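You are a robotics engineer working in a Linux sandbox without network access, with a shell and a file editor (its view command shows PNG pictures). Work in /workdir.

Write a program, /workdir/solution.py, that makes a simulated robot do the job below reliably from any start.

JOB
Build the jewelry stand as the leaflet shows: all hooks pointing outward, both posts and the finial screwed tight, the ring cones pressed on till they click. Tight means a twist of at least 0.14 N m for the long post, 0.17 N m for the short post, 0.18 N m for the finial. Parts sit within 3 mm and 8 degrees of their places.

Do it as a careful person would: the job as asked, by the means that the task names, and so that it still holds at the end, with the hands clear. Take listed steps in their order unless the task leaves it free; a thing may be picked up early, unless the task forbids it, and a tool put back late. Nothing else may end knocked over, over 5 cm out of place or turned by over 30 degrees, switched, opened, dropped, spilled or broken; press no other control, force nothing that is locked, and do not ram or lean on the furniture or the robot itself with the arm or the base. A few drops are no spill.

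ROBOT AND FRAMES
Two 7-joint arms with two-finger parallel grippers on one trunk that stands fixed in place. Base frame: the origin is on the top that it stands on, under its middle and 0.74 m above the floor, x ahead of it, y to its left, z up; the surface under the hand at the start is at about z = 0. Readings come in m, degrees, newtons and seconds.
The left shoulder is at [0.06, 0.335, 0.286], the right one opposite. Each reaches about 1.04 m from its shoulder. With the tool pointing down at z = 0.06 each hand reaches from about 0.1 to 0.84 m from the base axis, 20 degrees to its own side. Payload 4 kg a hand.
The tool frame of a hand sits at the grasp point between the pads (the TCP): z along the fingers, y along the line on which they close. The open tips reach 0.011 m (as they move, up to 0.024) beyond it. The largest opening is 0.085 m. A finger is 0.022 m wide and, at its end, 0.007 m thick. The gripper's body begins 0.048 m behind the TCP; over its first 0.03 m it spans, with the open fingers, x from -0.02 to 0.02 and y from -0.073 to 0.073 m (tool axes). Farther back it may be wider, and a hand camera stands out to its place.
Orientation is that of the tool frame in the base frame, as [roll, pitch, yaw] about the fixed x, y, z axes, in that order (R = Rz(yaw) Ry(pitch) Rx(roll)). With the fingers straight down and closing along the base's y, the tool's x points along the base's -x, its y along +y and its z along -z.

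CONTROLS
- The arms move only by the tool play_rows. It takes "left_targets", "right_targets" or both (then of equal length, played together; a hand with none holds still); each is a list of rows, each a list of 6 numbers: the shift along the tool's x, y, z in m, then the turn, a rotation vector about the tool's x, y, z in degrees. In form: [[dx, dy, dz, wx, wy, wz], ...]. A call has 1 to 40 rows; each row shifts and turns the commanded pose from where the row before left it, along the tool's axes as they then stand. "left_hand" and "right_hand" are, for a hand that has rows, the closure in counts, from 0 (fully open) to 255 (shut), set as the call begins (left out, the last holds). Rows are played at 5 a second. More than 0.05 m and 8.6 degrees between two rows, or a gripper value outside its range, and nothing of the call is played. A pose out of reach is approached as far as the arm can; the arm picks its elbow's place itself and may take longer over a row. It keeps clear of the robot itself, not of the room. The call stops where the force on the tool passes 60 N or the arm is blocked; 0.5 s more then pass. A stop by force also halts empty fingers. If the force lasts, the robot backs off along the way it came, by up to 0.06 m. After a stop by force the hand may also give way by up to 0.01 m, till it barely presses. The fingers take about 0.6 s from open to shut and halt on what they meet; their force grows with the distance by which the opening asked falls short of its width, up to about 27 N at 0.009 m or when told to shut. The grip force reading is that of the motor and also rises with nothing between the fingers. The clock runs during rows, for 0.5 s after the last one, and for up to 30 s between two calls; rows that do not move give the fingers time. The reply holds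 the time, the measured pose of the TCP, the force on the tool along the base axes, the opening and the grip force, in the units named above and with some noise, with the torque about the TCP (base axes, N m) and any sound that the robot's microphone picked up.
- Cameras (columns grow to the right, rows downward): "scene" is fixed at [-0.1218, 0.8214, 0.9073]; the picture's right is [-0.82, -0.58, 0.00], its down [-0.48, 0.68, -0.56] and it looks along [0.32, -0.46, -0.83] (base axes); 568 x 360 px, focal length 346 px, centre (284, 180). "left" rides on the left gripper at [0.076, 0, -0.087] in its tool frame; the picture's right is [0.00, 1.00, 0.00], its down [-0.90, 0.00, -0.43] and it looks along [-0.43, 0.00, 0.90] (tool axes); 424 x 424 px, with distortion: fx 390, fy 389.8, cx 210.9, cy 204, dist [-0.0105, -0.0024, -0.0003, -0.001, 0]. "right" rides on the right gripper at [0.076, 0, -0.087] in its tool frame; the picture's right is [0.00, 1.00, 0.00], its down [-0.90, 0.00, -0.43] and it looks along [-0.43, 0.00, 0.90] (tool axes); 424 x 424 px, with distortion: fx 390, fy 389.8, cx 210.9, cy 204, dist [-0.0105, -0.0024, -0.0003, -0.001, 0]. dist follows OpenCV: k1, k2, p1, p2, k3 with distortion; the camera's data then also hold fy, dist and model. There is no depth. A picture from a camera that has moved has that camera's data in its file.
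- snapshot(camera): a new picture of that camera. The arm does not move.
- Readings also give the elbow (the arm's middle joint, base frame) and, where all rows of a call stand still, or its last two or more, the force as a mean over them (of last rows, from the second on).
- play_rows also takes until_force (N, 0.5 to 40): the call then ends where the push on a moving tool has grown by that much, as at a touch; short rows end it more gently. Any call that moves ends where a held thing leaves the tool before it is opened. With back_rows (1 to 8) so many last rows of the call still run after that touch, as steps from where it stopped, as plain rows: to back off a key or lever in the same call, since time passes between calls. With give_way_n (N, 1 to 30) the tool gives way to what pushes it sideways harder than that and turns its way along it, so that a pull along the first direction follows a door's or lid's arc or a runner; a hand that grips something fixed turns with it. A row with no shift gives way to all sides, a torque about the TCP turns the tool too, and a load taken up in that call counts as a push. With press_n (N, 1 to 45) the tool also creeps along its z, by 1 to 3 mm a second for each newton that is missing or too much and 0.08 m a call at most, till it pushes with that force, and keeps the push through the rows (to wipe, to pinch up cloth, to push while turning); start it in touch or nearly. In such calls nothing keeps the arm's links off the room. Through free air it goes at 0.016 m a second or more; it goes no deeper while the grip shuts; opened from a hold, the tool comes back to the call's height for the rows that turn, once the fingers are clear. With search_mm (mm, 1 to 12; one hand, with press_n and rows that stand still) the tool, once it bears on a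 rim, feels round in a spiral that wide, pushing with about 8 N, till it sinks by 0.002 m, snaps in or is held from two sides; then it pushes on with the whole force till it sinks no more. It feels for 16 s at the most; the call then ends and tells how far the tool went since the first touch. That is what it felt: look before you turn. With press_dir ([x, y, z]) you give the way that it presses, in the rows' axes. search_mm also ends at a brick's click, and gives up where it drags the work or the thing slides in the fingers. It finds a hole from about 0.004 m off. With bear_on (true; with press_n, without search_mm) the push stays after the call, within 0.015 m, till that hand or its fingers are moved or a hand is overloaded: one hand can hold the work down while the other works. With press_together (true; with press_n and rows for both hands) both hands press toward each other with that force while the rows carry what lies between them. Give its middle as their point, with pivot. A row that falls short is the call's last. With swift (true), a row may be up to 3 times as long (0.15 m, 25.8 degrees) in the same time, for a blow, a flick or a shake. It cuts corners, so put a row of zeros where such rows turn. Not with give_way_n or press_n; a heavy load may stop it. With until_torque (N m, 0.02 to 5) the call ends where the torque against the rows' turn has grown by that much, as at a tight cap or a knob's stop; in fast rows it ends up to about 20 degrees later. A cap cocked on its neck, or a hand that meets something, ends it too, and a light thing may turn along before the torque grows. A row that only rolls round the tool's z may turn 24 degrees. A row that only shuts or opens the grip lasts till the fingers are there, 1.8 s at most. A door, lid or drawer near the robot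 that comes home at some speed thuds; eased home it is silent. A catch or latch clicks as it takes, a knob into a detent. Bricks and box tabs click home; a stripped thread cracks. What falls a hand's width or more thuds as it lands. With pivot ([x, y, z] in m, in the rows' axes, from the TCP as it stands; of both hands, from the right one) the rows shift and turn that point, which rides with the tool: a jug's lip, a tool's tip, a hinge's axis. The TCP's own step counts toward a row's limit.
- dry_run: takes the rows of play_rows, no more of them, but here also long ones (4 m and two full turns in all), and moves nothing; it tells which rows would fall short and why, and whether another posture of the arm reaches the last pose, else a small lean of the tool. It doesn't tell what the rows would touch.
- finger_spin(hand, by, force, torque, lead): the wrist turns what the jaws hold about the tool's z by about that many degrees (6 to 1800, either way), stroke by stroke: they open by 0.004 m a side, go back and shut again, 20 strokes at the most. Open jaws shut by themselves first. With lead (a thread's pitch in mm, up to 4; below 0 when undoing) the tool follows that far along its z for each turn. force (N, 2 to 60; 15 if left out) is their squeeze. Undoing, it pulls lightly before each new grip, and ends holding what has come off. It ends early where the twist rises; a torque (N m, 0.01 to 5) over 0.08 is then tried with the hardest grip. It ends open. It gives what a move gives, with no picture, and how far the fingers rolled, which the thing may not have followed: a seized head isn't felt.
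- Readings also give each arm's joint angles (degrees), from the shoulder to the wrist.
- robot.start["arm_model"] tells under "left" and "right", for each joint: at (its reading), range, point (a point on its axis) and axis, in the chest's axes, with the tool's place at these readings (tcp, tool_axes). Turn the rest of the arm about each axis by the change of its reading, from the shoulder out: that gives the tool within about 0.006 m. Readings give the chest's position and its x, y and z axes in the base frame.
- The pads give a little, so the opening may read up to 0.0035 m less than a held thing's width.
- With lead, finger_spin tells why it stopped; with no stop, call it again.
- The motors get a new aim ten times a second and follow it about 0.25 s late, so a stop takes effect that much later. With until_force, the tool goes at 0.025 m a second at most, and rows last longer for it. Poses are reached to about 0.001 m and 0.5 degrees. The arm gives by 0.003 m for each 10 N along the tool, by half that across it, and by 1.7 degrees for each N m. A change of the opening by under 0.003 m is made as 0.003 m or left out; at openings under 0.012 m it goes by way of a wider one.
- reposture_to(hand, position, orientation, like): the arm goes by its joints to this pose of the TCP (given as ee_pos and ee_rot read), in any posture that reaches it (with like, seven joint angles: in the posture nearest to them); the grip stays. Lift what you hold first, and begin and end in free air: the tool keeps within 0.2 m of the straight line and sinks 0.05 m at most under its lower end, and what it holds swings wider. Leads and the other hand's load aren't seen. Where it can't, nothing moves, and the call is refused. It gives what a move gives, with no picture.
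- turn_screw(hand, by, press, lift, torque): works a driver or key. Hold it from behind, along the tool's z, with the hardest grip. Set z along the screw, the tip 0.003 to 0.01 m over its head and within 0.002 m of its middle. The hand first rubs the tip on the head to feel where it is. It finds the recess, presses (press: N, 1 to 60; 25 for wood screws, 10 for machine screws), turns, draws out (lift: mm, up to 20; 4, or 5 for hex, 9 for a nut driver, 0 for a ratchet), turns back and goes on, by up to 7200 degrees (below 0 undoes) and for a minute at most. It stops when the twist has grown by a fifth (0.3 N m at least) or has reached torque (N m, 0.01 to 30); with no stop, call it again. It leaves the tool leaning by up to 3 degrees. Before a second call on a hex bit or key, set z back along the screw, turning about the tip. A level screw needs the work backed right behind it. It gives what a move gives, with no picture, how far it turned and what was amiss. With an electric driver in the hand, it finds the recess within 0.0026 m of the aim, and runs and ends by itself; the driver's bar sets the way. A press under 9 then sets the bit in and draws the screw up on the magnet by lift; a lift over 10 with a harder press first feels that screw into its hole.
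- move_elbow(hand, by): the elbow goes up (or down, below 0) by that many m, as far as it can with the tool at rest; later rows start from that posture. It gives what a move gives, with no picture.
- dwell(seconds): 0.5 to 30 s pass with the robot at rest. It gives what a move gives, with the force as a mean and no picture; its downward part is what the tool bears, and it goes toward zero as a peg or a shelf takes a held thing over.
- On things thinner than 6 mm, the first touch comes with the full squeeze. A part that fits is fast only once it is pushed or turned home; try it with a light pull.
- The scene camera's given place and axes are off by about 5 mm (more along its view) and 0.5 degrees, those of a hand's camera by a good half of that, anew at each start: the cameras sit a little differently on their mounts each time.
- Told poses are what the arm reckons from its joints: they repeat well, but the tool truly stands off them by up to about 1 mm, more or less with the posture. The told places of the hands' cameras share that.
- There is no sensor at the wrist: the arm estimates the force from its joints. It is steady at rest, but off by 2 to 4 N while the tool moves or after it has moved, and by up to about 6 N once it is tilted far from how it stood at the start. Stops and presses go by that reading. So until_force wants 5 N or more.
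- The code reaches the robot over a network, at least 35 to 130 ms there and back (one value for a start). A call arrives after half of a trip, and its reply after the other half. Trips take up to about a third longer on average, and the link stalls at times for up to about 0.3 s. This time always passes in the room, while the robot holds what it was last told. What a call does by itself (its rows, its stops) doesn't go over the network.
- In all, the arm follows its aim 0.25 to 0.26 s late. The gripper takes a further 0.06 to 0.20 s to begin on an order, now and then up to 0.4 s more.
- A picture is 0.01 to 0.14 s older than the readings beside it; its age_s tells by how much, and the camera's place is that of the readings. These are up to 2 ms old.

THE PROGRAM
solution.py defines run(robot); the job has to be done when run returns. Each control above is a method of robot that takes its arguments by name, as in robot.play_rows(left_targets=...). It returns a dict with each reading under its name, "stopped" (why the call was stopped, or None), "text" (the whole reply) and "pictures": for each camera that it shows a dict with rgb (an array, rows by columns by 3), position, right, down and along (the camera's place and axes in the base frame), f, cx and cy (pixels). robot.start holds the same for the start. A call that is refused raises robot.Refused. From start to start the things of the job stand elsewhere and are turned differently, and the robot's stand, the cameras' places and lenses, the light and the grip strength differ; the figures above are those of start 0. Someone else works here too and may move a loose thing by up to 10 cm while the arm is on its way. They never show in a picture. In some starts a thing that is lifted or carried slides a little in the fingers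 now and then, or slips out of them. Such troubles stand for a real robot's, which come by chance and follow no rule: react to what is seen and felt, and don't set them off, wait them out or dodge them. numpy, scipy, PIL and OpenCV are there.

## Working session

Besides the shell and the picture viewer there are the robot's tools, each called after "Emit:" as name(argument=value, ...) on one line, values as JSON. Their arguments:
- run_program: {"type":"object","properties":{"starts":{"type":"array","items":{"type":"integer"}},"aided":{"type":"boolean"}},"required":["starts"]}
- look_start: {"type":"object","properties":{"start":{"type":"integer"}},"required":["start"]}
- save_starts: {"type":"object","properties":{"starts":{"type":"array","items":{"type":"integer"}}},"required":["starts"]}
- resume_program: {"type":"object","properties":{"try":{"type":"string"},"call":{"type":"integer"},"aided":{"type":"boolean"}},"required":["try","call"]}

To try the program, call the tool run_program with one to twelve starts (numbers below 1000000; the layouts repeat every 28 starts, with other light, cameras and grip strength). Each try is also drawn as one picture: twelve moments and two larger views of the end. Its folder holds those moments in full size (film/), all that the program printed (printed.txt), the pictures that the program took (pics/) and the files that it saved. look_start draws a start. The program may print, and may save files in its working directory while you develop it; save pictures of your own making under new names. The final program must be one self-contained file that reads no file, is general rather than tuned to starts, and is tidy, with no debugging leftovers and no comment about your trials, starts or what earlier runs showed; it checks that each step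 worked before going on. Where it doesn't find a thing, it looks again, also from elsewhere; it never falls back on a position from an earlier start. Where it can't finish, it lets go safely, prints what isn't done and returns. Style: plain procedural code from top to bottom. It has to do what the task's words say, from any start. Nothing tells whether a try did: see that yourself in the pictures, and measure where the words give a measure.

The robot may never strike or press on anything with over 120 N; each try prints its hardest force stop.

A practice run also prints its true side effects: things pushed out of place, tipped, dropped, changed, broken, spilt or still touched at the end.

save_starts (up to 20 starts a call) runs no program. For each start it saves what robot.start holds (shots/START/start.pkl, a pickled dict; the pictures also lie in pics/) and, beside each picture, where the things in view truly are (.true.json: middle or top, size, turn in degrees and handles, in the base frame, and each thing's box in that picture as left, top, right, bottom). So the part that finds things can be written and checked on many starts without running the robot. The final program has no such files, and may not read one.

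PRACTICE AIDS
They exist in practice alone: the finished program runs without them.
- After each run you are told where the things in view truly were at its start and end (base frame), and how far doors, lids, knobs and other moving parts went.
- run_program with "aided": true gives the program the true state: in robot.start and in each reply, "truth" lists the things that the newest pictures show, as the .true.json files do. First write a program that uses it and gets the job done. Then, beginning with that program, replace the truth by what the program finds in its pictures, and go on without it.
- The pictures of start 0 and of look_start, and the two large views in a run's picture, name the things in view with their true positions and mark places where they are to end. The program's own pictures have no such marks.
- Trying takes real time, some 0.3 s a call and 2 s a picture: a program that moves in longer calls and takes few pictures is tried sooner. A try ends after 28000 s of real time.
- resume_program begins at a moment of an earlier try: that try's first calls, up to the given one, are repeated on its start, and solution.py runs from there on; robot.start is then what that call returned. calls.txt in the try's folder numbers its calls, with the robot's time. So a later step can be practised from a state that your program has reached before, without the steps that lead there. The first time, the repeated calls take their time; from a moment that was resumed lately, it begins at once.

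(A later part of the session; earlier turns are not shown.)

```bash
cd /workdir && cat src/d_room.py && cat t61.py t62.py
```

```text
# ---------------------------------------------------------------- the room: table edges, the leaflet and low clutter

def grid(step, *heights):
    return np.stack(np.meshgrid(np.arange(-0.4, 1.1, step), np.arange(-1.2, 1.2, step), heights), -1).reshape(-1, 3)


def balls(points, radius):
    return np.c_[points, np.full(len(points), radius)]


def column(start, end, radius):
    return balls(np.linspace(start, end, 24), radius)


ROBOT_BODY = np.vstack([balls(skin([lathe((0, 50), (45, 50)), block(-100, 67, -27, 27, 45, 106)], 0.008), 0.004),
                        column((0, 0, 0.1), (-0.25, 0, 0.8), 0.035),
                        *[column(SHOULDER[hand] * [1, 1, 0], SHOULDER[hand], 0.05) for hand in HANDS]])
FEET = cKDTree([(0, 0), SHOULDER["left"][:2], SHOULDER["right"][:2]])
FINE_GRID = grid(0.004, 0.001)
WITHIN_REACH = np.array([cell for cell in grid(0.02, 0) if 0.06 < FEET.query(cell[:2])[0] < 0.8])


def bare_table(view):
    return tidy((view["table"] > 0.5) & view["free"], 4)


def widen_table(view):
    """Adds what a view shows of the table to its known outline. Past the outline there may be a wall, except behind the robot."""
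    shown = back_project(view, np.argwhere(bare_table(view)[::3, ::3])[:, ::-1] * 3.0, 0)[:, :2]
    points = np.vstack([state["table"], shown[np.linalg.norm(shown, axis=1) < 1.5]])
    hull = ConvexHull(points)
    state["table"], state["edges"] = points[hull.vertices], hull.equations
    state["walls"] = hull.equations[hull.equations[:, 0] > -0.6]


def inside(points, edges):
    """How far some points lie inside the nearest of some edges."""
    return -(points[:, :2] @ edges[:, :2].T + edges[:, 2]).max(1)


def leeway(points):
    """How far inside the table's edges a part would stay if it fell from some points and bounced."""
    return inside(points, state["edges"]) - 0.5 * points[:, 2]


def map_leaflet(views):
    """Places the leaflet, as an obstacle, on the large patch of the table that is always hidden by something pale."""
    cells, slab = grid(0.01, 0), state["slab"]["pose"]
    local = np.abs(apply(inverse(slab), cells))
    cells = cells[(inside(cells, state["edges"]) > 0.03) & (local[:, :2] > [0.17, 0.09]).any(1) & (local.max(1) < 0.55)]
    hidden, bare = np.zeros((2, len(cells)), bool)
    for view in views:
        hidden |= pick_pixels(view["free"] & view["pale"], project(view, cells)) > 0
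        bare |= pick_pixels(view["free"] & ~cv2.dilate(view["pale"], disc(1)), project(view, cells)) > 0
    cells = cells[hidden & ~bare & (FEET.query(cells[:, :2])[0] > 0.14)]
    crowd = cKDTree(cells).query_ball_point(cells, 0.12, return_length=True)
    if len(cells) == 0 or crowd.max() < 150:
        return
    core = cells[crowd > 0.8 * crowd.max()].mean(0)
    cells, options = cells[np.linalg.norm(cells - core, axis=1) < 0.28], []
    for yaw in heading(core - slab[:3, 3]) + np.arange(-50, 50):
        local = apply(turn("z", -yaw), cells)
        front = np.percentile(local[:, 0], 1.5)
        foot = local[local[:, 0] < front + 0.03, 1]
        options.append((len(foot), turn("z", yaw) @ shift(front, np.median(foot))))
    pose = max(options, key=lambda option: option[0])[1]
    pose = fit([(view, "marble", LEAFLET, view["free"]) for view in views], pose, (10, 10, 0.1, 0.1, 0.1, 3), reaches=(16, 10, 5))[0]
    state["leaflet"] = apply(pose, skin(LEAFLET, 0.012))


def map_clutter(view):
    """Notes where a view shows something low on the table that is not a known part, such as a rack."""
    known = silhouette(view, [solid for thing in state["things"] for solid in placed(SHAPE[thing["kind"]], thing["pose"])])
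    coloured = (sum(view[colour] for colour in ("wood", "metal", "pink", "teal")) > 0.5) & ~cv2.dilate(known, disc(5))
    stray = tidy(coloured, 2) | tidy(view["wood"] > 0.5, 3)
    near = np.flatnonzero(np.abs(FINE_GRID[:, :2] - view["eye"][:2, 3]).max(1) < 0.45)
    on_slab = (np.abs(apply(inverse(state["slab"]["pose"]), FINE_GRID[near])[:, :2]) < [0.15, 0.07]).all(1)
    near = near[(inside(FINE_GRID[near], state["edges"]) > 0.02) & ~on_slab]
    low, high = project(view, FINE_GRID[near]), project(view, FINE_GRID[near] + [0, 0, 0.013])
    usable = view["free"] & ~view["pale"] & (stray | ~known)
    shown = (pick_pixels(usable, low) > 0) & (pick_pixels(usable, high) > 0)
    state["clutter"][near[shown]] = (pick_pixels(stray, low) & pick_pixels(stray, high))[shown]


def obstacles(without=None):
    """Everything to keep clear of but the arms, as points with a radius."""
    clutter = FINE_GRID[state["clutter"]]
    groups = [balls(state["leaflet"], 0.006), balls(clutter + [0, 0, 0.008], 0.002), balls(clutter + [0, 0, 0.016], 0.002)]
    groups += [balls(apply(thing["pose"], SKIN[thing["kind"]]), 0.0005) for thing in state["things"]
               if thing is not without and thing is not state["held"]]
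    return np.vstack([ROBOT_BODY, *groups])


def with_other_arm(points, hand, joints=None):
    """Adds the other arm to some obstacles: in a given posture, or else parked."""
    other = OTHER[hand]
    elbow, wrist, tool = arm_chain(other, state["rest"][other] if joints is None else joints)
    return np.vstack([points, column(SHOULDER[other], elbow, 0.07), column(elbow, wrist, 0.055), column(wrist, tool[:3, 3], 0.1)])


def hand_shape(width, load=()):
    """The hand at an opening, with the solids that it holds: corners, boxes and the margins that they need."""
    solids = pads(width) + finger_links(width) + HAND_BODY + list(load)
    margins = np.array([0.0] * 2 + [0.001] * 4 + [0.004] * len(HAND_BODY) + [0.0] * len(load))
    low, high = np.array([solid.min(0) for solid in solids]), np.array([solid.max(0) for solid in solids])
    return {"corners": np.vstack(solids), "corner margins": np.repeat(margins, [len(solid) for solid in solids]),
            "middles": (low + high) / 2, "halves": (high - low) / 2, "margins": margins}


def floor_room(tools, shape):
    """The room that a hand has above the table, counted five times over as the table's height is well known."""
    heights = tools[..., 2, :3] @ shape["corners"].T + tools[..., 2, 3:]
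    return 5 * (heights - shape["corner margins"] - 0.001).min(-1)


def clearance(tool, shape, points, links=()):
    """The room in metres, up to 0.03, that a hand and some points on its arm have at a pose."""
    corners = apply(tool, shape["corners"])
    room = min(0.03, floor_room(tool, shape), inside(corners, state["walls"]).min())
    high = points[points[:, 2] > 0.1]
    for link in links:
        room = min(room, (np.linalg.norm(high[:, :3] - link, axis=1) - high[:, 3]).min() - 0.05, inside(link[None], state["walls"])[0] - 0.05)
    points = points[points[:, 2] + points[:, 3] > corners[:, 2].min() - 0.03]
    points = points[np.abs(points[:, 0] - tool[0, 3]) < 0.45]
    local = (points[:, :3] - tool[:3, 3]) @ tool[:3, :3]
    near = (np.abs(local[:, 0]) < 0.13 + points[:, 3]) & (np.abs(local[:, 1]) < 0.11 + points[:, 3]) & (local[:, 2] < 0.15)
    local, radii = local[near].T.copy(), points[near, 3]
    for middle, half, margin in zip(shape["middles"], shape["halves"], shape["margins"]):
        beyond = np.abs(local - middle[:, None]) - half[:, None]
        distances = np.sqrt((np.maximum(beyond, 0) ** 2).sum(0)) + np.minimum(beyond.max(0), 0)
        room = min(room, (distances - radii).min(initial=1) - margin)
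    return room


def posture_clearance(hand, joints, shape, points):
    elbow, wrist, tool = arm_chain(hand, joints)
    return clearance(tool, shape, points, (elbow, (elbow + wrist) / 2, (elbow + 3 * wrist) / 4))
exec(open('tt.py').read())
class R: pass
rows=[]
for d in sorted(glob.glob('shots/*'),key=lambda d:int(d[6:])):
    r=R(); r.start=pickle.load(open(d+'/start.pkl','rb'))
    shots=begin(r)
    T=state['table']
    lv=[]
    for cam,p,w in shots:
        soft=cv2.GaussianBlur(np.array(p['rgb'],np.float32),(0,0),0.7)+3; tint=np.log(soft[...,[0,2]]/soft[...,1:2]); sm=cv2.blur(tint,(9,9))
        g=-sm.mean(2)*(soft[...,1]>25)*(np.abs(sm[...,0]-sm[...,1])<0.35); lv.append(np.percentile(g,93))
    rows.append((int(d[6:]),*T.min(0),*T.max(0),*lv,*np.concatenate([state['table tint'][c][0] for c in ('scene','left','right')])))
A=np.array(rows); np.set_printoptions(precision=2,suppress=True,linewidth=200)
print(np.percentile(A,[0,2,10,50,90,98,100],axis=0)[:,1:])
print(A[(A[:,1]<-0.2)|(A[:,3]>0.85)])
np.save('tmp/A61.npy',A)
from PIL import Image
W=Image.new('RGB',(568+848,424))
for x,c in ((0,'scene'),(568,'left'),(992,'right')): W.paste(Image.open(f'shots/2151/pics/000_{c}.png'),(x,0))
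W.save('tmp/m.png')
exec(open('tt.py').read())
import sys
from PIL import Image
class R: pass
ns=sys.argv[1:]
W=Image.new('RGB',(568*3,360*((len(ns)+2)//3)))
for i,n in enumerate(ns):
    r=R(); r.start=pickle.load(open(f'shots/{n}/start.pkl','rb'))
    shots=begin(r)
    v=make_view(*shots[0]); im=v['rgb'].astype(np.uint8).copy(); m=bare_table(v)>0; im[m]=im[m]//2+np.array([127,0,127],np.uint8)
    T=state['table']; cv2.polylines(im,[project(v,np.c_[T,0*T[:,0]]).astype(np.int32)],True,(255,255,0),1)
    W.paste(Image.fromarray(im),(i%3*568,i//3*360)); print(n,v['eye'][:3,3].round(2))
W.save('tmp/m.png')
```

```bash
cd /workdir && cat src/e_motion.py src/k_run.py
```

```text
# ---------------------------------------------------------------- moving

class Trouble(Exception):
    """A step did not go as planned."""


class Blocked(Trouble):
    """The arm cannot get to a place this way."""


def tool_pose(hand):
    reading = state["reading"]
    return make_pose(reading[hand + "_ee_pos"], Rotation.from_euler("xyz", reading[hand + "_ee_rot"], degrees=True).as_matrix())


def joints_of(hand):
    return np.array(state["reading"][hand + "_joint angles"]) * JOINT_SIGN[hand]


def opening(hand):
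    return state["reading"][hand + "_gripper_width"]


def call(control, **arguments):
    """Runs one of the robot's controls, and notes sounds and the loss of a held part."""
    try:
        reply = state["reading"] = getattr(state["robot"], control)(**arguments)
    except state["robot"].Refused as refusal:
        raise Blocked(f"{control} was refused: {refusal}") from refusal
    state["heard"] += str(reply.get("heard", ""))
    held = state["held"]
    if held and opening(held["hand"]) < 0.002:
        state["held"], held["pose"] = None, tool_pose(held["hand"]) @ held["grip"]
        forget(held)
        open_jaws(held["hand"])
        raise Trouble(f"the {held['kind']} slipped out of the fingers")
    if held and "left the" in str(reply["stopped"]):
        call("dwell", seconds=0.5)
        held.update(width=opening(held["hand"]), grasp=held["grasp"] | {"fits": False})
        raise Trouble(f"the {held['kind']} slipped and hangs in the fingers")
    return reply


def play(hand, rows, width=None, **options):
    if width is not None:
        options[hand + "_hand"] = int(np.clip(round(255 * (1 - width / OPEN)), 0, 255))
    return call("play_rows", **{hand + "_targets": rows}, **options)


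def set_jaws(hand, width):
    play(hand, [STILL], width)


def open_jaws(hand):
    if opening(hand) < OPEN - 0.002:
        set_jaws(hand, OPEN)


def move(hand, *poses, step=0.04, **options):
    """Moves the tool in straight lines through some poses."""
    start, rows = tool_pose(hand), []
    for goal in poses:
        distance, angle = gap(start, goal)
        count = int(np.ceil(max(distance / step, angle / 7, 1)))
        spin = Rotation.from_matrix(start[:3, :3].T @ goal[:3, :3]).as_rotvec() / count
        for i in range(count):
            axes = start[:3, :3] @ Rotation.from_rotvec(i * spin).as_matrix()
            rows.append([float(value) for value in (*(axes.T @ (goal[:3, 3] - start[:3, 3]) / count), *np.degrees(spin))])
        start = goal
    for first in range(0, len(rows), 40):
        if play(hand, rows[first:first + 40], **options)["stopped"]:
            break
    return state["reading"]


def raised(pose, height):
    return shift(z=height) @ pose


def carried_shape(hand):
    held = state["held"]
    return hand_shape(opening(hand), placed(SHAPE[held["kind"]], held["grip"]) if held and held["hand"] == hand else ())


def effort(hand, joints):
    """How much it takes to get to a posture, in degrees of the joint that has farthest to go."""
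    return np.abs(joints - joints_of(hand)).max() + 80 * (OTHER[hand] not in state["parked"])


def higher(hand, joints, height, position=None):
    """A posture like a given one, with the tool some height above where it is, or above some position."""
    tool = arm_chain(hand, joints)[2]
    options = postures(hand, raised(tool if position is None else make_pose(position, tool[:3, :3]), height), room=2)
    return min(options, key=lambda option: np.abs(option - joints).max(), default=joints)


def line(start, end):
    return np.linspace(start, end, int(np.abs(end - start).max() / 3) + 3)


def grown_way(hand, start, goal, is_clear):
    """The stops on a way between two postures, found by growing a tree of retraced, upward and random moves from each; or None."""
    trees = [[[start]], [[goal]]]
    low, high = [min(start[0], goal[0]) - 30, -25, 0, 20, -160, -108, -160], [max(start[0], goal[0]) + 30, 70, 0, 135, 160, 108, 160]

    def grow(tree, target, most):
        branch = min(tree, key=lambda stops: np.abs((stops[-1] - target) * [3, 3, 0, 2, 1, 2, 0.5]).sum())
        steps = list(takewhile(is_clear, line(branch[-1], target)[1:most]))
        tree += [branch + steps[-1:]] * bool(steps)
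        return branch + steps[-1:]

    for stop in state["trail"][hand][:-9:-1]:
        grow(trees[0], stop, None)
    for tree, end in zip(trees, (start, goal)):
        for height in np.arange(0.06, 0.45, 0.06):
            grow(tree, higher(hand, end, height), None)
    for side, boldness in [(0, 1), (1, 1), (0, 0.2), (1, 0.2)] * 300:
        known_stop = trees[side][RANDOM.integers(len(trees[side]))][-1]
        first = grow(trees[side], known_stop + boldness * (RANDOM.uniform(low, high) - known_stop), 16)
        second = grow(trees[1 - side], first[-1], None)
        if np.allclose(first[-1], second[-1]):
            stops, way = (first + second[-2::-1])[::1 - 2 * side], [start]
            while len(stops) > 1:
                stops = stops[next(i for i in range(len(stops) - 1, 0, -1) if i == 1 or all(map(is_clear, line(stops[0], stops[i])[1:]))):]
                way.append(stops[0])
            return way[1:-1]
    return None


def routes(hand, goal):
    """Series of postures by which the arm gets to a goal posture without touching anything.

    The low and roomy ones come first, and those that keep a held part well away from the table's edges."""
    start, shape, points = joints_of(hand), carried_shape(hand), with_other_arm(obstacles(), hand, joints_of(OTHER[hand]))
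    at_ends = [(end, posture_clearance(hand, end, shape, points)) for end in (start, goal)]
    ends = np.array([arm_chain(hand, joints)[2][:3, 3] for joints in (start, goal)])

    def folded(joints, lean, bend):
        return np.array([joints[0], lean, 0, bend, 0, 170 - lean - bend, joints[6]])

    def is_clear(joints, needed, brim):
        needed = min(needed, *[room - 0.003 + 0.001 * np.abs(joints - end).max() for end, room in at_ends])
        over_table = not state["held"] or leeway(arm_chain(hand, joints)[2][None, :3, 3])[0] > min(brim, leeway(ends).min() - 0.02)
        return over_table and freedom(joints) > min(13, freedom(start) - 2) and posture_clearance(hand, joints, shape, points) >= needed

    def along_line(height, stops, bow):
        parts = np.arange(1, stops + 1) / (stops + 1)
        aside = bow * np.cross(ends[1] - ends[0], [0, 0, 1])
        return [higher(hand, start + part * (goal - start), height, ends[0] + part * (ends[1] - ends[0]) + np.sin(np.pi * part) * aside) for part in parts]

    def legs(way):
        return [line(a, b) for a, b in zip([start, *way], [*way, goal])]

    def pieces(way):
        return [joints for leg in legs(way) if np.ptp(leg, axis=0).max() > 0.1 for joints in straight_pieces(hand, leg)]

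    low = [[]] + [along_line(height, stops, bow) for height in (0.015, 0.05) for stops in (1, 3) for bow in (0, 0.25, -0.25)]
    ways = [[higher(hand, (start + goal) / 2, height)] for height in (0.04, 0.12)] + [along_line(0.12, stops, 0) for stops in (1, 3)]
    for height in (0.08, 0.16, 0.26):
        first, last = higher(hand, start, height), higher(hand, goal, height)
        ways += [[first], [last], [first, last], [first, higher(hand, (first + last) / 2, height, ends.mean(0)), last]]
    for lean, bend in ((20, 85), (0, 85), (-20, 100)):
        middle = [folded(start, lean, bend), folded(goal, lean, bend)]
        ways += [middle[:1], middle[1:], middle, [higher(hand, start, 0.12), *middle, higher(hand, goal, 0.12)]]
    for brim, least in [(0.12, 0.014), (0.02, 0.014), (-0.1, 0.008)] * bool(state["held"]) + [(-1, 0.008)]:
        for needed, group in ((0.02, low), (0.012, low), (0.02, ways), (least, ways)):
            for way in group:
                samples = np.vstack([leg[1:] for leg in legs(way)])
                if all(is_clear(joints, needed, brim) for offset in range(4) for joints in samples[offset::4]):
                    yield pieces(way)
        for needed, rise_by in ((0.02, 0.15), (0.014, 0.3), (least, 0.5)):
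            floor, ceiling = min(ends[:, 2].min() - 0.005, 0.1), ends[:, 2].max() + rise_by
            way = grown_way(hand, start, goal, lambda joints: floor < arm_chain(hand, joints)[2][2, 3] < ceiling and is_clear(joints, needed, brim))
            note("GROWN", brim, needed, way and len(way))
            if way is not None:
                yield pieces(way)


def straight_pieces(hand, leg):
    """Splits a series of postures where the tool would swing wide or dip; gives the end of each piece."""
    path = np.array([arm_chain(hand, joints)[2][:3, 3] for joints in leg])
    swing = np.linalg.norm(path - np.linspace(path[0], path[-1], len(path)), axis=1).max()
    if len(leg) < 4 or (swing < 0.16 and path[:, 2].min() > path[[0, -1], 2].min() - 0.03):
        return [leg[-1]]
    return straight_pieces(hand, leg[:len(leg) // 2 + 1]) + straight_pieces(hand, leg[len(leg) // 2:])


def go_to_posture(hand, joints, splits=3):
    """Moves the arm by its joints; a move that the robot refuses as a whole is made in halves."""
    tool = arm_chain(hand, joints)[2]
    try:
        call("reposture_to", hand=hand, position=tool[:3, 3].tolist(), like=(joints * JOINT_SIGN[hand]).tolist(),
             orientation=Rotation.from_matrix(tool[:3, :3]).as_euler("xyz", degrees=True).tolist())
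    except Blocked:
        if not splits:
            raise
        go_to_posture(hand, (joints_of(hand) + joints) / 2, splits - 1)
        go_to_posture(hand, joints, splits - 1)
    distance, angle = gap(tool, tool_pose(hand))
    if distance > 0.01 or angle > 3:
        raise Blocked(f"the {hand} arm did not arrive: {state['reading']['stopped']}")


def travel(hand, goal):
    """Takes the arm to a posture; where a way fails, it tries another."""
    for attempt in range(3):
        way = next(islice(routes(hand, goal), 2 * attempt, None), None)
        if way is None:
            break
        try:
            for joints in way:
                state["trail"][hand].append(joints_of(hand))
                go_to_posture(hand, joints)
            return
        except Blocked as trouble:
            note("travel", trouble)
    raise Blocked(f"the {hand} arm finds no clear way")


def rest_posture(hand, swing, spin):
    return np.array([np.sign(SHOULDER[hand][1]) * swing, 0, 0, 70, 0, 100, np.clip(spin, -90, 90)])


def park(hand):
    """Raises an arm out of the other one's way."""
    if hand in state["parked"]:
        return
    shape, points = hand_shape(OPEN), obstacles()
    options = [rest_posture(hand, swing, joints_of(hand)[6]) for swing in (60, 40, 20, 0)]
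    state["rest"][hand] = max(options, key=lambda joints: posture_clearance(hand, joints, shape, points))
    travel(hand, state["rest"][hand])
    state["parked"].add(hand)


def use(hand):
    park(OTHER[hand])
    state["parked"].discard(hand)


def look(hand):
    view, held = make_view(hand, state["robot"].snapshot(camera=hand)["pictures"][hand], opening(hand)), state["held"]
    if held:
        held["pose"] = view["tool"] @ held["grip"]
    return view


# ---------------------------------------------------------------- the whole job

def unfinished():
    return [kind for kind in STEPS if len(fitted(kind)) < COUNT[kind]]


def inspect_stand():
    """Makes sure that no part has been knocked out of its seat since it was fitted."""
    for kinds in (["mirror", "dish"], ["cone"], ["long hook"], ["short hook"]):
        check_fitted(fitted(*kinds), np.mean([middle_of(part) for part in fitted(*kinds)], 0))


def build():
    """Works through the leaflet's steps in their order, and gives up at one that takes too many tries."""
    tries = dict.fromkeys(STEPS, 0)
    while True:
        kind = (unfinished() or STEPS[-1:])[0]
        tries[kind] += 1
        if tries[kind] > 50 + 15 * COUNT[kind]:
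            raise Trouble(f"no way was found to fit the {kind}")
        checkpoint(kind)
        try:
            if not unfinished():
                return inspect_stand()
            advance(kind)
        except Trouble as trouble:
            note("TROUBLE", trouble)
            tries[kind] += 3


def leave():
    """Sets down what is still held and takes both hands away from the stand."""
    for attempt in range(6):
        try:
            if state["held"] and attempt < 3:
                deliver(None)
            elif state["held"]:
                put_down_here()
            for hand in HANDS:
                park(hand)
            return
        except Trouble as trouble:
            print(f"While leaving: {trouble}.")


def run(robot):
    try:
        survey(begin(robot))
        build()
    except Trouble as trouble:
        print(f"Stopped: {trouble}.")
    leave()
    faults = [f"{COUNT[kind] - len(fitted(kind))} x {kind} not fitted" for kind in unfinished()]
    faults += [f"{part['kind']} not tight" for part in fitted(*SCREWED) if part.get("twist", 0) < 0.2]
    faults += ["a cone did not click" for cone in fitted("cone") if not cone.get("clicked")]
    print("Not done: " + ", ".join(faults) + "." if faults else "The stand is built.")
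```

```bash
cd /workdir && cat src/g_survey.py src/h_grasps.py
```

```text
# ---------------------------------------------------------------- surveying the table

def begin(robot):
    """Sets up what is known at the outset, and gives the first pictures."""
    state.update({
        "robot": robot, "reading": robot.start, "heard": "", "held": None, "parked": set(),
        "rest": {hand: rest_posture(hand, 60, 0) for hand in HANDS}, "trail": {hand: [] for hand in HANDS},
        "table tint": {}, "mount": {}, "mount error": {}, "lens": {},
        "table": FEET.data, "leaflet": np.zeros((0, 3)), "clutter": np.zeros(len(FINE_GRID), bool),
        "things": [], "slab": None, "stand lost": False, "last": None,
        "eyes": [], "examined": [], "failed": [], "hints": {kind: [] for kind in SHAPE}, "doubts": 0, "sweeps": 0,
    })
    views = [make_view("scene", robot.start["pictures"]["scene"])]
    for hand in HANDS:
        state["mount"][hand] = inverse(tool_pose(hand)) @ told_eye(robot.start["pictures"][hand])
        views.append(make_view(hand, robot.start["pictures"][hand], opening(hand)))
        state["lens"][hand] = views[-1]["lens"]
    for view in views:
        widen_table(view)
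    return [view["shot"] for view in views]


def expected_view(hand, tool):
    return {"eye": tool @ state["mount"][hand], "lens": state["lens"][hand]}


def well_shown(view, points):
    pixels = project(view, points) - view["lens"][:2, 2]
    return (np.abs(pixels).max(1) < 165) & ((pixels[:, 1] < 50) | (np.abs(pixels[:, 0]) < 100))


def lookouts(attempt):
    """High postures all round a shoulder, from which the camera sees the table near it and far from it."""
    return [np.array([swing + 5 * attempt, lean + 6 * attempt, 0, bend - 6 * attempt, 0, 180 - lean - bend - tilt, 0])
            for swing in range(-135, 136, 15) for lean, bend, tilt in ((-28, 108, 12), (-22, 108, 36), (5, 78, 36))]


def sweep_table(earlier, attempt):
    """Takes pictures from above until they cover the table within reach; what was hidden gets a second picture."""
    cells, need, shots = WITHIN_REACH, np.ones(len(WITHIN_REACH)), []
    for hand in HANDS:
        use(hand)
        open_jaws(hand)
        options, shape = lookouts(attempt), hand_shape(OPEN)
        while True:
            wanted = need * (inside(cells, state["edges"]) > 0.03) * (cells[:, 1] > -0.03 if hand == "left" else 1)
            points = with_other_arm(obstacles(), hand)
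            gains = [wanted[well_shown(expected_view(hand, arm_chain(hand, joints)[2]), cells)].sum()
                     * (posture_clearance(hand, joints, shape, points) > 0.02) for joints in options]
            if max(gains) < 30:
                break
            best = options.pop(np.argmax([gain / (150 + effort(hand, joints)) for gain, joints in zip(gains, options)]))
            try:
                travel(hand, best)
            except Trouble:
                continue
            view = look(hand)
            shots.append(view["shot"])
            widen_table(view)
            hidden = (pick_pixels(view["pale"], project(view, cells)) > 0) & (need == 1)
            need = np.where(well_shown(view, cells), 0.5 * hidden, need)
        if hand not in state["mount error"]:
            calibrate(hand, views_of(earlier + shots))
    return shots


def look_at(spot, distance, hands=HANDS, row=-0.05, along=(0, 0, 0)):
    """Takes a picture of a spot from a side that has not been used lately, or as nearly as it can along an axis.

    The row tells where in the picture the spot shall lie."""
    hands, options = [state["held"]["hand"]] if state["held"] else hands, []
    for hand in hands:
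        aim = apply(state["mount"][hand], [0, row * distance, distance])
        for yaw in range(0, 360, 20):
            for lean in (0, 12, -12, 24, -30):
                tool = shift(*spot) @ turn("z", yaw) @ turn("y", 180 + lean) @ shift(*-aim)
                eye = apply(tool, state["mount"][hand][:3, 3])
                stale = sum(np.linalg.norm(eye - earlier) < 0.4 * distance for earlier in state["eyes"][-6:])
                cost = 4 * abs(lean - 40 * max(row, 0)) + 300 * stale - 1000 * abs((eye - spot) @ along) / distance
                options += [(cost + effort(hand, joints), hand, joints, eye) for joints in postures(hand, tool)]
    points = {hand: with_other_arm(obstacles(), hand) for hand in hands}
    for _, hand, joints, eye in sorted(options, key=lambda option: option[0]):
        high = points[hand][points[hand][:, 2] > spot[2] + 0.06]
        blocked = (cKDTree(np.linspace(spot, eye, 20)).query(high[:, :3])[0] < high[:, 3] + 0.015).any()
        if not blocked and posture_clearance(hand, joints, OPEN_HAND, points[hand]) > 0.02:
            use(hand)
            travel(hand, joints)
            if not state["held"]:
                open_jaws(hand)
            state["eyes"].append(eye)
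            return look(hand)
    raise Trouble("there is no place to look from")


def examine(kind, spot):
    """Looks from two sides for a part that may lie askew or on something."""
    others = [thing for thing in state["things"] if thing["fitted"] or np.linalg.norm(middle_of(thing) - spot) > 0.025]
    seen = [(view, usable_pixels(view, others)) for view in [look_at(spot, 0.28) for _ in range(2)]]
    around = placed([lathe((0, 75), (40, 75))], shift(*spot[:2]))
    clues = [(view, (view[COLOUR[kind]] * silhouette(view, around) - 0.3).astype(np.float32) * free) for view, free in seen]
    attitudes = [turn("y", pitch) @ turn("x", roll) for pitch in (0, 30, -30, 65, -65) for roll in range(0, 360, 45)]
    if kind in ROUND:
        attitudes = [turn("y", pitch) for pitch in range(0, 181, 15)]
    rests, fits = RESTS[kind] + [resting(kind, attitude) for attitude in attitudes], []
    for (view, evidence), (other_view, other_evidence) in (clues[::-1], clues):
        for _, pose in best_overlays(view, evidence, project(view, spot[None])[0], [(kind, rest) for rest in rests], 0, 0.6)[:16]:
            ray = view["eye"][:3, 3] - apply(pose, MIDDLE[kind])
            lifted = [shift(*ray * height / ray[2]) @ pose for height in np.arange(-0.008, 0.04, 0.004)]
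            pose = max(lifted, key=lambda option: (other_evidence * silhouette(other_view, placed(SHAPE[kind], option))).sum())
            fits.append(fit_loose(kind, pose, (4, 4, 4, 10, 10, 10), *seen))
    pose, match, _ = max(fits, key=lambda result: result[1] * (result[2] > 0.5), default=(None, 0, 0))
    note("EXAMINED", kind, match, pose if pose is None else pose[:3, 2:].ravel())
    if match > 0.6 and right_metal(view, kind, silhouette(view, placed(SHAPE[kind], pose))):
        found = {"kind": kind, "pose": pose, "fitted": False, "match": match, "trust": CERTAIN}
        state["things"] = [thing for thing in state["things"] if thing["fitted"] or not same_place(thing, found)] + [found]


def calibrate(hand, views):
    """Finds out how a camera truly sits, from the outline of its own fingers against bare table."""
    cells = grid(0.02, 0)
    bare = sum(pick_pixels(bare_table(view), project(view, cells)) for view in views) > 0
    reach = np.linalg.norm(cells[:, :2] - SHOULDER[hand][:2], axis=1)
    room = cKDTree(cells[~bare]).query(cells)[0] - np.maximum(reach - 0.55, 0)
    for _ in range(3):
        spot = cells[np.argmax(room)]
        room[np.linalg.norm(cells - spot, axis=1) < 0.1] = -1
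        sights, view = [], look_at(spot, 0.42, [hand], row=0.3)
        for width in (0.05, 0.015, None):
            view["eye"] = state["mount"][hand]
            background = cv2.dilate(bare_table(view), disc(40))
            sights.append((view, "finger", pads(view["width"]), background & ~silhouette(view, finger_links(view["width"]))))
            if width:
                set_jaws(hand, width)
                view = look(hand)
        set_jaws(hand, OPEN)
        tool, match, _ = fit(sights, np.eye(4), (4, 4, 4, 0.2, 0.2, 0.2), state["mount"][hand], (20, 14, 8, 4, 3, 2))
        if match > 0.8:
            break
    state["mount error"][hand] = inverse(state["mount"][hand]) @ inverse(tool) @ state["mount"][hand]


def survey(shots):
    """Finds the slab, the leaflet and the parts."""
    for attempt in range(3):
        shots += sweep_table(shots, attempt)
        pose = find_slab(views_of(shots))
        if pose is not None:
            break
    else:
        raise Trouble("the slab is nowhere to be seen")
    state["slab"] = {"kind": "slab", "pose": pose, "fitted": True}
    state["things"].append(state["slab"])
    map_leaflet([{key: view[key] for key in ("eye", "lens", "rgb", "free", "pale", "marble")} for view in views_of(shots)])
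    for view in views_of(shots):
        update_things(view)
    check_doubtful_things()


def check_doubtful_things():
    """Takes a second look at parts that were poorly seen or of which there seem to be too many."""
    for _ in range(8):
        surplus = [kind for kind in SHAPE if known(kind) > COUNT[kind]]
        doubtful = [thing for thing in loose() if thing.get("looks", 0) < 2 and (thing["trust"] < 0.6 or thing["kind"] in surplus)]
        if not doubtful:
            break
        thing = min(doubtful, key=lambda other: other["trust"])
        thing["looks"] = thing.get("looks", 0) + 1
        trust = thing["trust"]
        update_things(look_at(middle_of(thing), 0.36))
        if thing["trust"] == trust and thing["kind"] in surplus and trust < 0.6:
            forget(thing)


# ---------------------------------------------------------------- grasps and plans

GAPE, KNOB_GAPE, SKEW_GAPE = 0.010, 0.021, 0.018
HOVER = 0.06
REGRIP_COST = 600
LEAST_ROOM, SQUEEZE = 0.001, -0.003
OPEN_HAND = hand_shape(OPEN)


def grasps_at(tip, back, closing, width, fits, cost=0, gape=GAPE):
    """Both ways to take a part with the finger tips' middle at a point (in mm) and the hand lying back along a direction."""
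    width, back = width / 1000, np.array(back, float)
    tools = [make_pose(np.array(tip) / 1000 + tip_reach(width) * back, np.array([np.cross(y, -back), y, -back]).T)
             for y in (np.array(closing, float), -np.array(closing, float))]
    return [{"tool": tool, "width": width, "fits": fits, "cost": cost, "gape": gape, "shape": hand_shape(width + gape),
             "may skew": False, "lengthwise": False} for tool in tools]


def sin_cos(degrees):
    return np.sin(np.radians(degrees)), np.cos(np.radians(degrees))


def pad_dip(lean):
    """How far, in mm, a leaning pad's corner lies below the middle of its tip."""
    sin, cos = sin_cos(abs(lean))
    return 5.75 * sin + 5.3 * (1 - cos)


def grasps_from_above(height, width, yaws=(0,), gape=GAPE):
    found = []
    for lean in (0, 15, -15, 30, -30):
        sin, cos = sin_cos(lean)
        for yaw in yaws:
            axes = turn("z", yaw)[:3, :3]
            found += grasps_at(axes @ [6 * sin, 0, height + pad_dip(lean)], axes @ [-sin, 0, cos], axes[:, 1], width, True, 4 * abs(lean), gape)
    return found


def round_grasps(radius, height, tilt=90, most_slant=0):
    """From the top for fitting; aslant to stand the part up or to shift it."""
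    found = grasps_at((0, 0, max(2.8, height - 2)), (0, 0, 1), (0, 1, 0), 2 * radius, True)
    for slant in (20, 38, 45, 52, 70, 130, 110, 90):
        sin, cos = sin_cos(slant)
        tip = (min(6, radius - 2.5 - pad_dip(90 - slant) + (tilt - 90) / 10), 0, max(height, pad_dip(slant) + 2.5))
        found += grasps_at(tip, (-sin, 0, cos), (0, 1, 0), 2 * radius, slant <= most_slant, 900 * (slant <= most_slant))
    return [grasp | {"may skew": True} for grasp in found]


def side_grasps(kind, *places):
    """Where something lies close beside a round part, it is shifted by some other place, given by height and radius."""
    found, rest = [], RESTS[kind][1]
    for height, radius in places:
        along, _, above = 1000 * apply(rest, [0, 0, height / 1000])
        for lean in (0, 25, -25):
            sin, cos = sin_cos(lean)
            found += grasps_at((along, 0, max(above - 5, 2.5 + pad_dip(lean))), (sin, 0, cos), (0, 1, 0), 2 * radius, False, 500)
    return [grasp | {"tool": inverse(rest) @ grasp["tool"]} for grasp in found]


def end_grasps(kind):
    """Where there is no room beside a lying round part, it is shifted by its two ends."""
    rest, found = RESTS[kind][1], []
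    along = 1000 * np.vstack(placed(SHAPE[kind], rest))[:, 0]
    for lean in (0, 20, -20, 35, -35):
        sin, cos = sin_cos(lean)
        tip = ((along.min() + along.max()) / 2, -7 * np.sign(lean), (1.5 if kind == "cone" else 4) + pad_dip(lean))
        found += grasps_at(tip, (0, sin, cos), (1, 0, 0), np.ptp(along), False, 400)
    return [grasp | {"tool": inverse(rest) @ grasp["tool"]} for grasp in found]


def hook_grasps():
    """A lying hook is taken aslant by its block, clear of its rod, so that a quarter turn stands it up in the hand."""
    found = []
    for side in (1, -1):
        for slant in (45, 52, 38, 0, 20, -20, -45, 58, -58):
            sin, cos = sin_cos(slant)
            cost = 2 * abs(slant - 45) * (slant > 30) + 300 * (abs(slant) > 55)
            found += grasps_at((0, side * 2.8 * cos, 9.6 + 2.8 * sin), (0, side * cos, sin), (1, 0, 0), 14, 30 < slant < 55, cost)
        for slant in (0, 25, -25):
            sin, cos = sin_cos(slant)
            found += grasps_at((0, side * (pad_dip(slant) + 2), 2), (0, side * cos, sin), (1, 0, 0), 14, False, 250)
        for lean in (0, 25, -25, 45, -45, 58, -58):
            sin, cos = sin_cos(lean)
            tip, cost = (-2 * sin, side * (pad_dip(lean) - 4), 3.1), 30 + 4 * max(0, abs(lean) - 25)
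            found += grasps_at(tip, (sin, side * cos, 0), (0, 0, 1), 29.8, False, cost, KNOB_GAPE if lean > 50 else GAPE)
    for lean in (0, 20, -20, 45, -45):
        sin, cos = sin_cos(lean)
        found += grasps_at((-2 * sin, 0, 5 + pad_dip(lean)), (sin, 0, cos), (0, 1, 0), 14, True, abs(lean) + 4 * max(0, abs(lean) - 20))
    return found


def toppled_hook_grasps():
    """A hook may also lie on the back of its block, with its rod in the air; jaws that take it by its ends have to pass the rod's knob."""
    found = []
    for lean in (45, 35, 20, 0, -20, -45):
        sin, cos = sin_cos(lean)
        found += grasps_at((pad_dip(lean) - 4.5, 0, 9 - 4 * sin), (cos, 0, sin), (0, 1, 0), 14, lean > 30, 350 - lean)
    for side in (1, -1):
        sin, cos = sin_cos(45)
        found += grasps_at((0.9, 0.9 * side, 3.1), (cos, side * sin, 0), (0, 0, 1), 29.8, False, 300, KNOB_GAPE)
    return found


def mirror_grasps():
    """A mirror that has fallen over is taken aslant across its rim."""
    found = grasps_from_above(54, 8)
    for side in (1, -1):
        for slant in (45, 35, 55):
            sin, cos = sin_cos(slant)
            found += grasps_at((0, side * (pad_dip(slant) - 2.3), 50 - 6 * sin), (0, side * cos, sin), (1, 0, 0), 63.7, True, 300 + 4 * abs(slant - 45))
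    return found


GRASPS = {
    "mirror": mirror_grasps(),
    "dish": grasps_from_above(10, 54.6),
    "cone": side_grasps("cone", (33, 10)) + end_grasps("cone") + round_grasps(12, 0, 101, 20),
    "long post": side_grasps("long post", (8, 12.4), (25, 12.4), (68, 12.4)) + round_grasps(12.4, 48),
    "short post": side_grasps("short post", (2, 12.4), (38, 12.4), (62, 3.9)) + end_grasps("short post") + round_grasps(12.4, 20),
    "finial": side_grasps("finial", (29, 9.9)) + end_grasps("finial") + round_grasps(13.3, 0),
    "six-way hub": grasps_from_above(14, 26, (0, 30, 60, 90, 120, 150), 0.007),
    "four-way hub": grasps_from_above(14, 26, (0, 45, 90, 135), 0.007),
    "long hook": hook_grasps() + toppled_hook_grasps(),
    "short hook": hook_grasps() + toppled_hook_grasps(),
}


def backed(tools, grasp, height=HOVER):
    """The way to and from a grasp: straight up or, to get under the stand's hooks, along the fingers."""
    return tools @ shift(z=-1.7 * height) if grasp["lengthwise"] else raised(tools, height)


def alike(kind, pose, step=20):
    """The poses that a part cannot be told from."""
    if kind in ROUND and is_upright(pose):
        return [pose @ turn("z", yaw) for yaw in range(0, 360, step)]
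    return [pose]


def skewed(thing, angle):
    """The pose that a lying part takes when jaws close on it askew."""
    pivot = shift(*(middle_of(thing) if thing["kind"] in HOOKS else apply(thing["pose"], GRASPS[thing["kind"]][-1]["tool"][:3, 3])))
    return pivot @ turn("z", angle) @ inverse(pivot) @ thing["pose"]


def free_spots(thing):
    """Roomy places on the table, near the part or near the slab, where a part can be put down for a new grip."""
    cells, points = grid(0.02, 0), obstacles(without=thing)
    cells = cells[(inside(cells, state["edges"]) > 0.09) & (FEET.query(cells[:, :2])[0] > 0.19)]
    room, from_post = cKDTree(points[points[:, 2] < 0.15, :2]).query(cells[:, :2])[0], np.linalg.norm(cells - state["slab"]["pose"][:3, 3], axis=1)
    room[from_post < 0.18] = 0
    detour = np.linalg.norm(cells - middle_of(thing), axis=1) + from_post + 4 * np.maximum(0.22 - leeway(cells), 0)
    merit = np.where(room > (0.075 if "hub" in thing["kind"] or "long" in thing["kind"] else 0.05), np.minimum(room, 0.09) - 0.1 * detour, -9)
    left, right = [np.abs(np.linalg.norm(cells[:, :2] - SHOULDER[hand][:2], axis=1) - 0.46) < 0.22 for hand in HANDS]
    spots = []
    for zone in [left & right] * 8 + [left & ~right, right & ~left] * 5:
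        if merit[zone].max(initial=-9) > -9:
            spots.append(cells[zone][np.argmax(merit[zone])])
            merit[np.linalg.norm(cells - spots[-1], axis=1) < 0.09] = -9
    return spots


def way_stations(thing):
    """The poses in which a part can rest between two grips, in groups of poses that are alike."""
    kind, stations = thing["kind"], []
    for spot in [] if thing["fitted"] else free_spots(thing):
        for rest in STEADY_RESTS[kind]:
            yaws = [0] if kind in ROUND and is_upright(rest) else range(0, 2 * PERIOD[kind] if "hub" in kind else 360, 30)
            stations += [alike(kind, shift(*spot) @ turn("z", yaw) @ rest, 30) for yaw in yaws]
    return stations


def reach_costs(hand, grasp, poses):
    """For a grasp on a part at many poses: how awkward it is for the arm, and its postures there and above."""
    tools = poses @ grasp["tool"]
    costs, joints = np.full(len(tools), np.inf), np.zeros((len(tools), 2, 7), np.float32)
    chosen = np.flatnonzero((tools[:, 2, 2] < -0.42) & (np.abs(tools[:, 2, 1]) < 0.56))
    chosen = chosen[floor_room(tools[chosen], grasp["shape"]) > 0.002]
    for failed_hand, failed in state["failed"]:
        if failed_hand == hand:
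            chosen = chosen[np.abs((tools[chosen] - failed) * [1, 1, 1, 15]).max((1, 2), initial=0) > 0.25]
    if len(chosen):
        down, above = solve_arm(hand, tools[chosen]), solve_arm(hand, backed(tools[chosen], grasp))
        bend, roll, pitch, spin = np.abs(down[..., 3:]).transpose(2, 0, 1)
        awkward = 0.3 * (roll + spin) + 5 * np.maximum(25 - pitch, 0) + 2 * np.maximum(roll - 90, 0) + 8 * np.maximum(np.abs(bend - 92) - 43, 0)
        awkward += 10 * np.maximum(np.maximum(roll, spin) - 155, 0) + 15 * np.maximum(pitch - 103, 0)
        awkward += 1000 * np.abs(tools[chosen, 2, 1:2])
        awkward = np.where(np.abs(above - down).max(2) < 40, awkward, np.inf)
        costs[chosen] = awkward.min(1)
        joints[chosen] = np.stack([down, above], 2)[np.arange(len(chosen)), awkward.argmin(1)]
    return costs, joints


def room_cost(hand, shape, joints, points, least):
    """What the lack of room at a grasp costs."""
    room = posture_clearance(hand, joints[0], shape, points)
    if room < least or posture_clearance(hand, joints[1], OPEN_HAND, points) < 0.003:
        return np.inf
    return 20000 * max(0, 0.008 - room) + 200000 * max(0, LEAST_ROOM - room)


def can_draw_out(kind, pose, grasp, shape, points):
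    loaded = hand_shape(grasp["width"], placed(SHAPE[kind], inverse(grasp["tool"])))
    return all(clearance(backed(pose @ grasp["tool"], grasp, height), solids, points) > 0
               for height in np.linspace(0.006, HOVER, 8) for solids in (shape, loaded))


def cheapest_chain(costs, grasp_costs):
    """From costs by station and hold: the pairs of them that lead from the first station to the last, or None."""
    ahead, onward = [costs[-1] + grasp_costs], []
    for _ in range(3):
        onward.append((costs[1:-1] + ahead[-1]).min(1) + REGRIP_COST)
        ahead.append(np.minimum(ahead[0], (costs[1:-1] + onward[-1][:, None]).min(0, initial=np.inf) + grasp_costs))
    chain, station = [], 0
    for level in (3, 2, 1, 0):
        hold = np.argmin(costs[station] + ahead[level])
        if np.isinf(costs[station, hold] + ahead[level][hold]):
            return None
        if ahead[0][hold] <= ahead[level][hold]:
            return chain + [(station, hold), (len(costs) - 1, hold)]
        chain += [(station, hold), (1 + np.argmin(costs[1:-1, hold] + onward[level - 1]), hold)]
        station = chain[-1][0]


def plan(thing, goals=None, least=LEAST_ROOM):
    """The picks and places, in turn, that bring a part to one of the goal poses (or any free spot) with few grips; or None."""
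    kind, points = thing["kind"], {hand: with_other_arm(obstacles(without=thing), hand) for hand in HANDS}
    holds = [(hand, grasp) for hand in HANDS for grasp in GRASPS[kind]]
    if least == SQUEEZE:
        holds += [(hand, grasp | {"lengthwise": True, "cost": grasp["cost"] + 300, "may skew": grasp["may skew"] or kind in HOOKS, "fits": False})
                  for hand, grasp in holds]
    skews = (15, -15, 30, -30) if kind in ROUND + HOOKS and not is_upright(thing["pose"]) else ()
    stations = [alike(kind, thing["pose"]) + [skewed(thing, angle) for angle in skews], *way_stations(thing)]
    stations.append([pose for goal in goals for pose in alike(kind, goal)] if goals else sum(stations[1:], []) or [thing["pose"]])
    poses, firsts = np.concatenate(stations), np.cumsum([0] + [len(station) for station in stations])
    if thing is state["held"]:
        holds.append((thing["hand"], thing["grasp"] | {"tool": inverse(thing["grip"]), "lengthwise": False}))
    costs, joints = [np.stack(table, 1) for table in zip(*[reach_costs(hand, grasp, poses) for hand, grasp in holds])]
    costs[firsts[-2]:, [bool(goals) and not grasp["fits"] for _, grasp in holds]] = np.inf
    costs[1:1 + len(skews)] += 200 + 10 * np.abs(skews).reshape(-1, 1) + [0 if grasp["may skew"] else np.inf for _, grasp in holds]
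    costs[:firsts[1]] += [80 * (OTHER[hand] not in state["parked"]) for hand, _ in holds]
    costs += 60 * np.linalg.norm(poses[:, :3, 3] - thing["pose"][:3, 3], axis=1, keepdims=True)
    checked = np.zeros(costs.shape, bool)
    if thing is state["held"]:
        costs[:firsts[1]], costs[0, -1], checked[0, -1] = np.inf, 0, True
    while chain := cheapest_chain(np.minimum.reduceat(costs, firsts[:-1]), np.array([grasp["cost"] for _, grasp in holds])):
        steps = [(firsts[station] + np.argmin(costs[firsts[station]:firsts[station + 1], hold]), hold) for station, hold in chain]
        if all(checked[step] for step in steps):
            return [{"hand": holds[hold][0], "grasp": holds[hold][1], "pose": poses[row], "joints": joints[row, hold, 1].astype(float),
                     "skew": (0, *skews)[row] if row <= len(skews) else 0, "cost": costs[row, hold], "least": least} for row, hold in steps]
        for row, hold in steps:
            if not checked[row, hold]:
                hand, grasp = holds[hold]
                shape = hand_shape(grasp["width"] + GAPE + SKEW_GAPE) if 0 < row <= len(skews) else grasp["shape"]
                costs[row, hold] += room_cost(hand, shape, joints[row, hold], points[hand], least if row < firsts[1] else LEAST_ROOM)
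                if grasp["lengthwise"] and not can_draw_out(kind, poses[row], grasp, shape, points[hand]):
                    costs[row, hold] = np.inf
                checked[row, hold] = True
    return None
```

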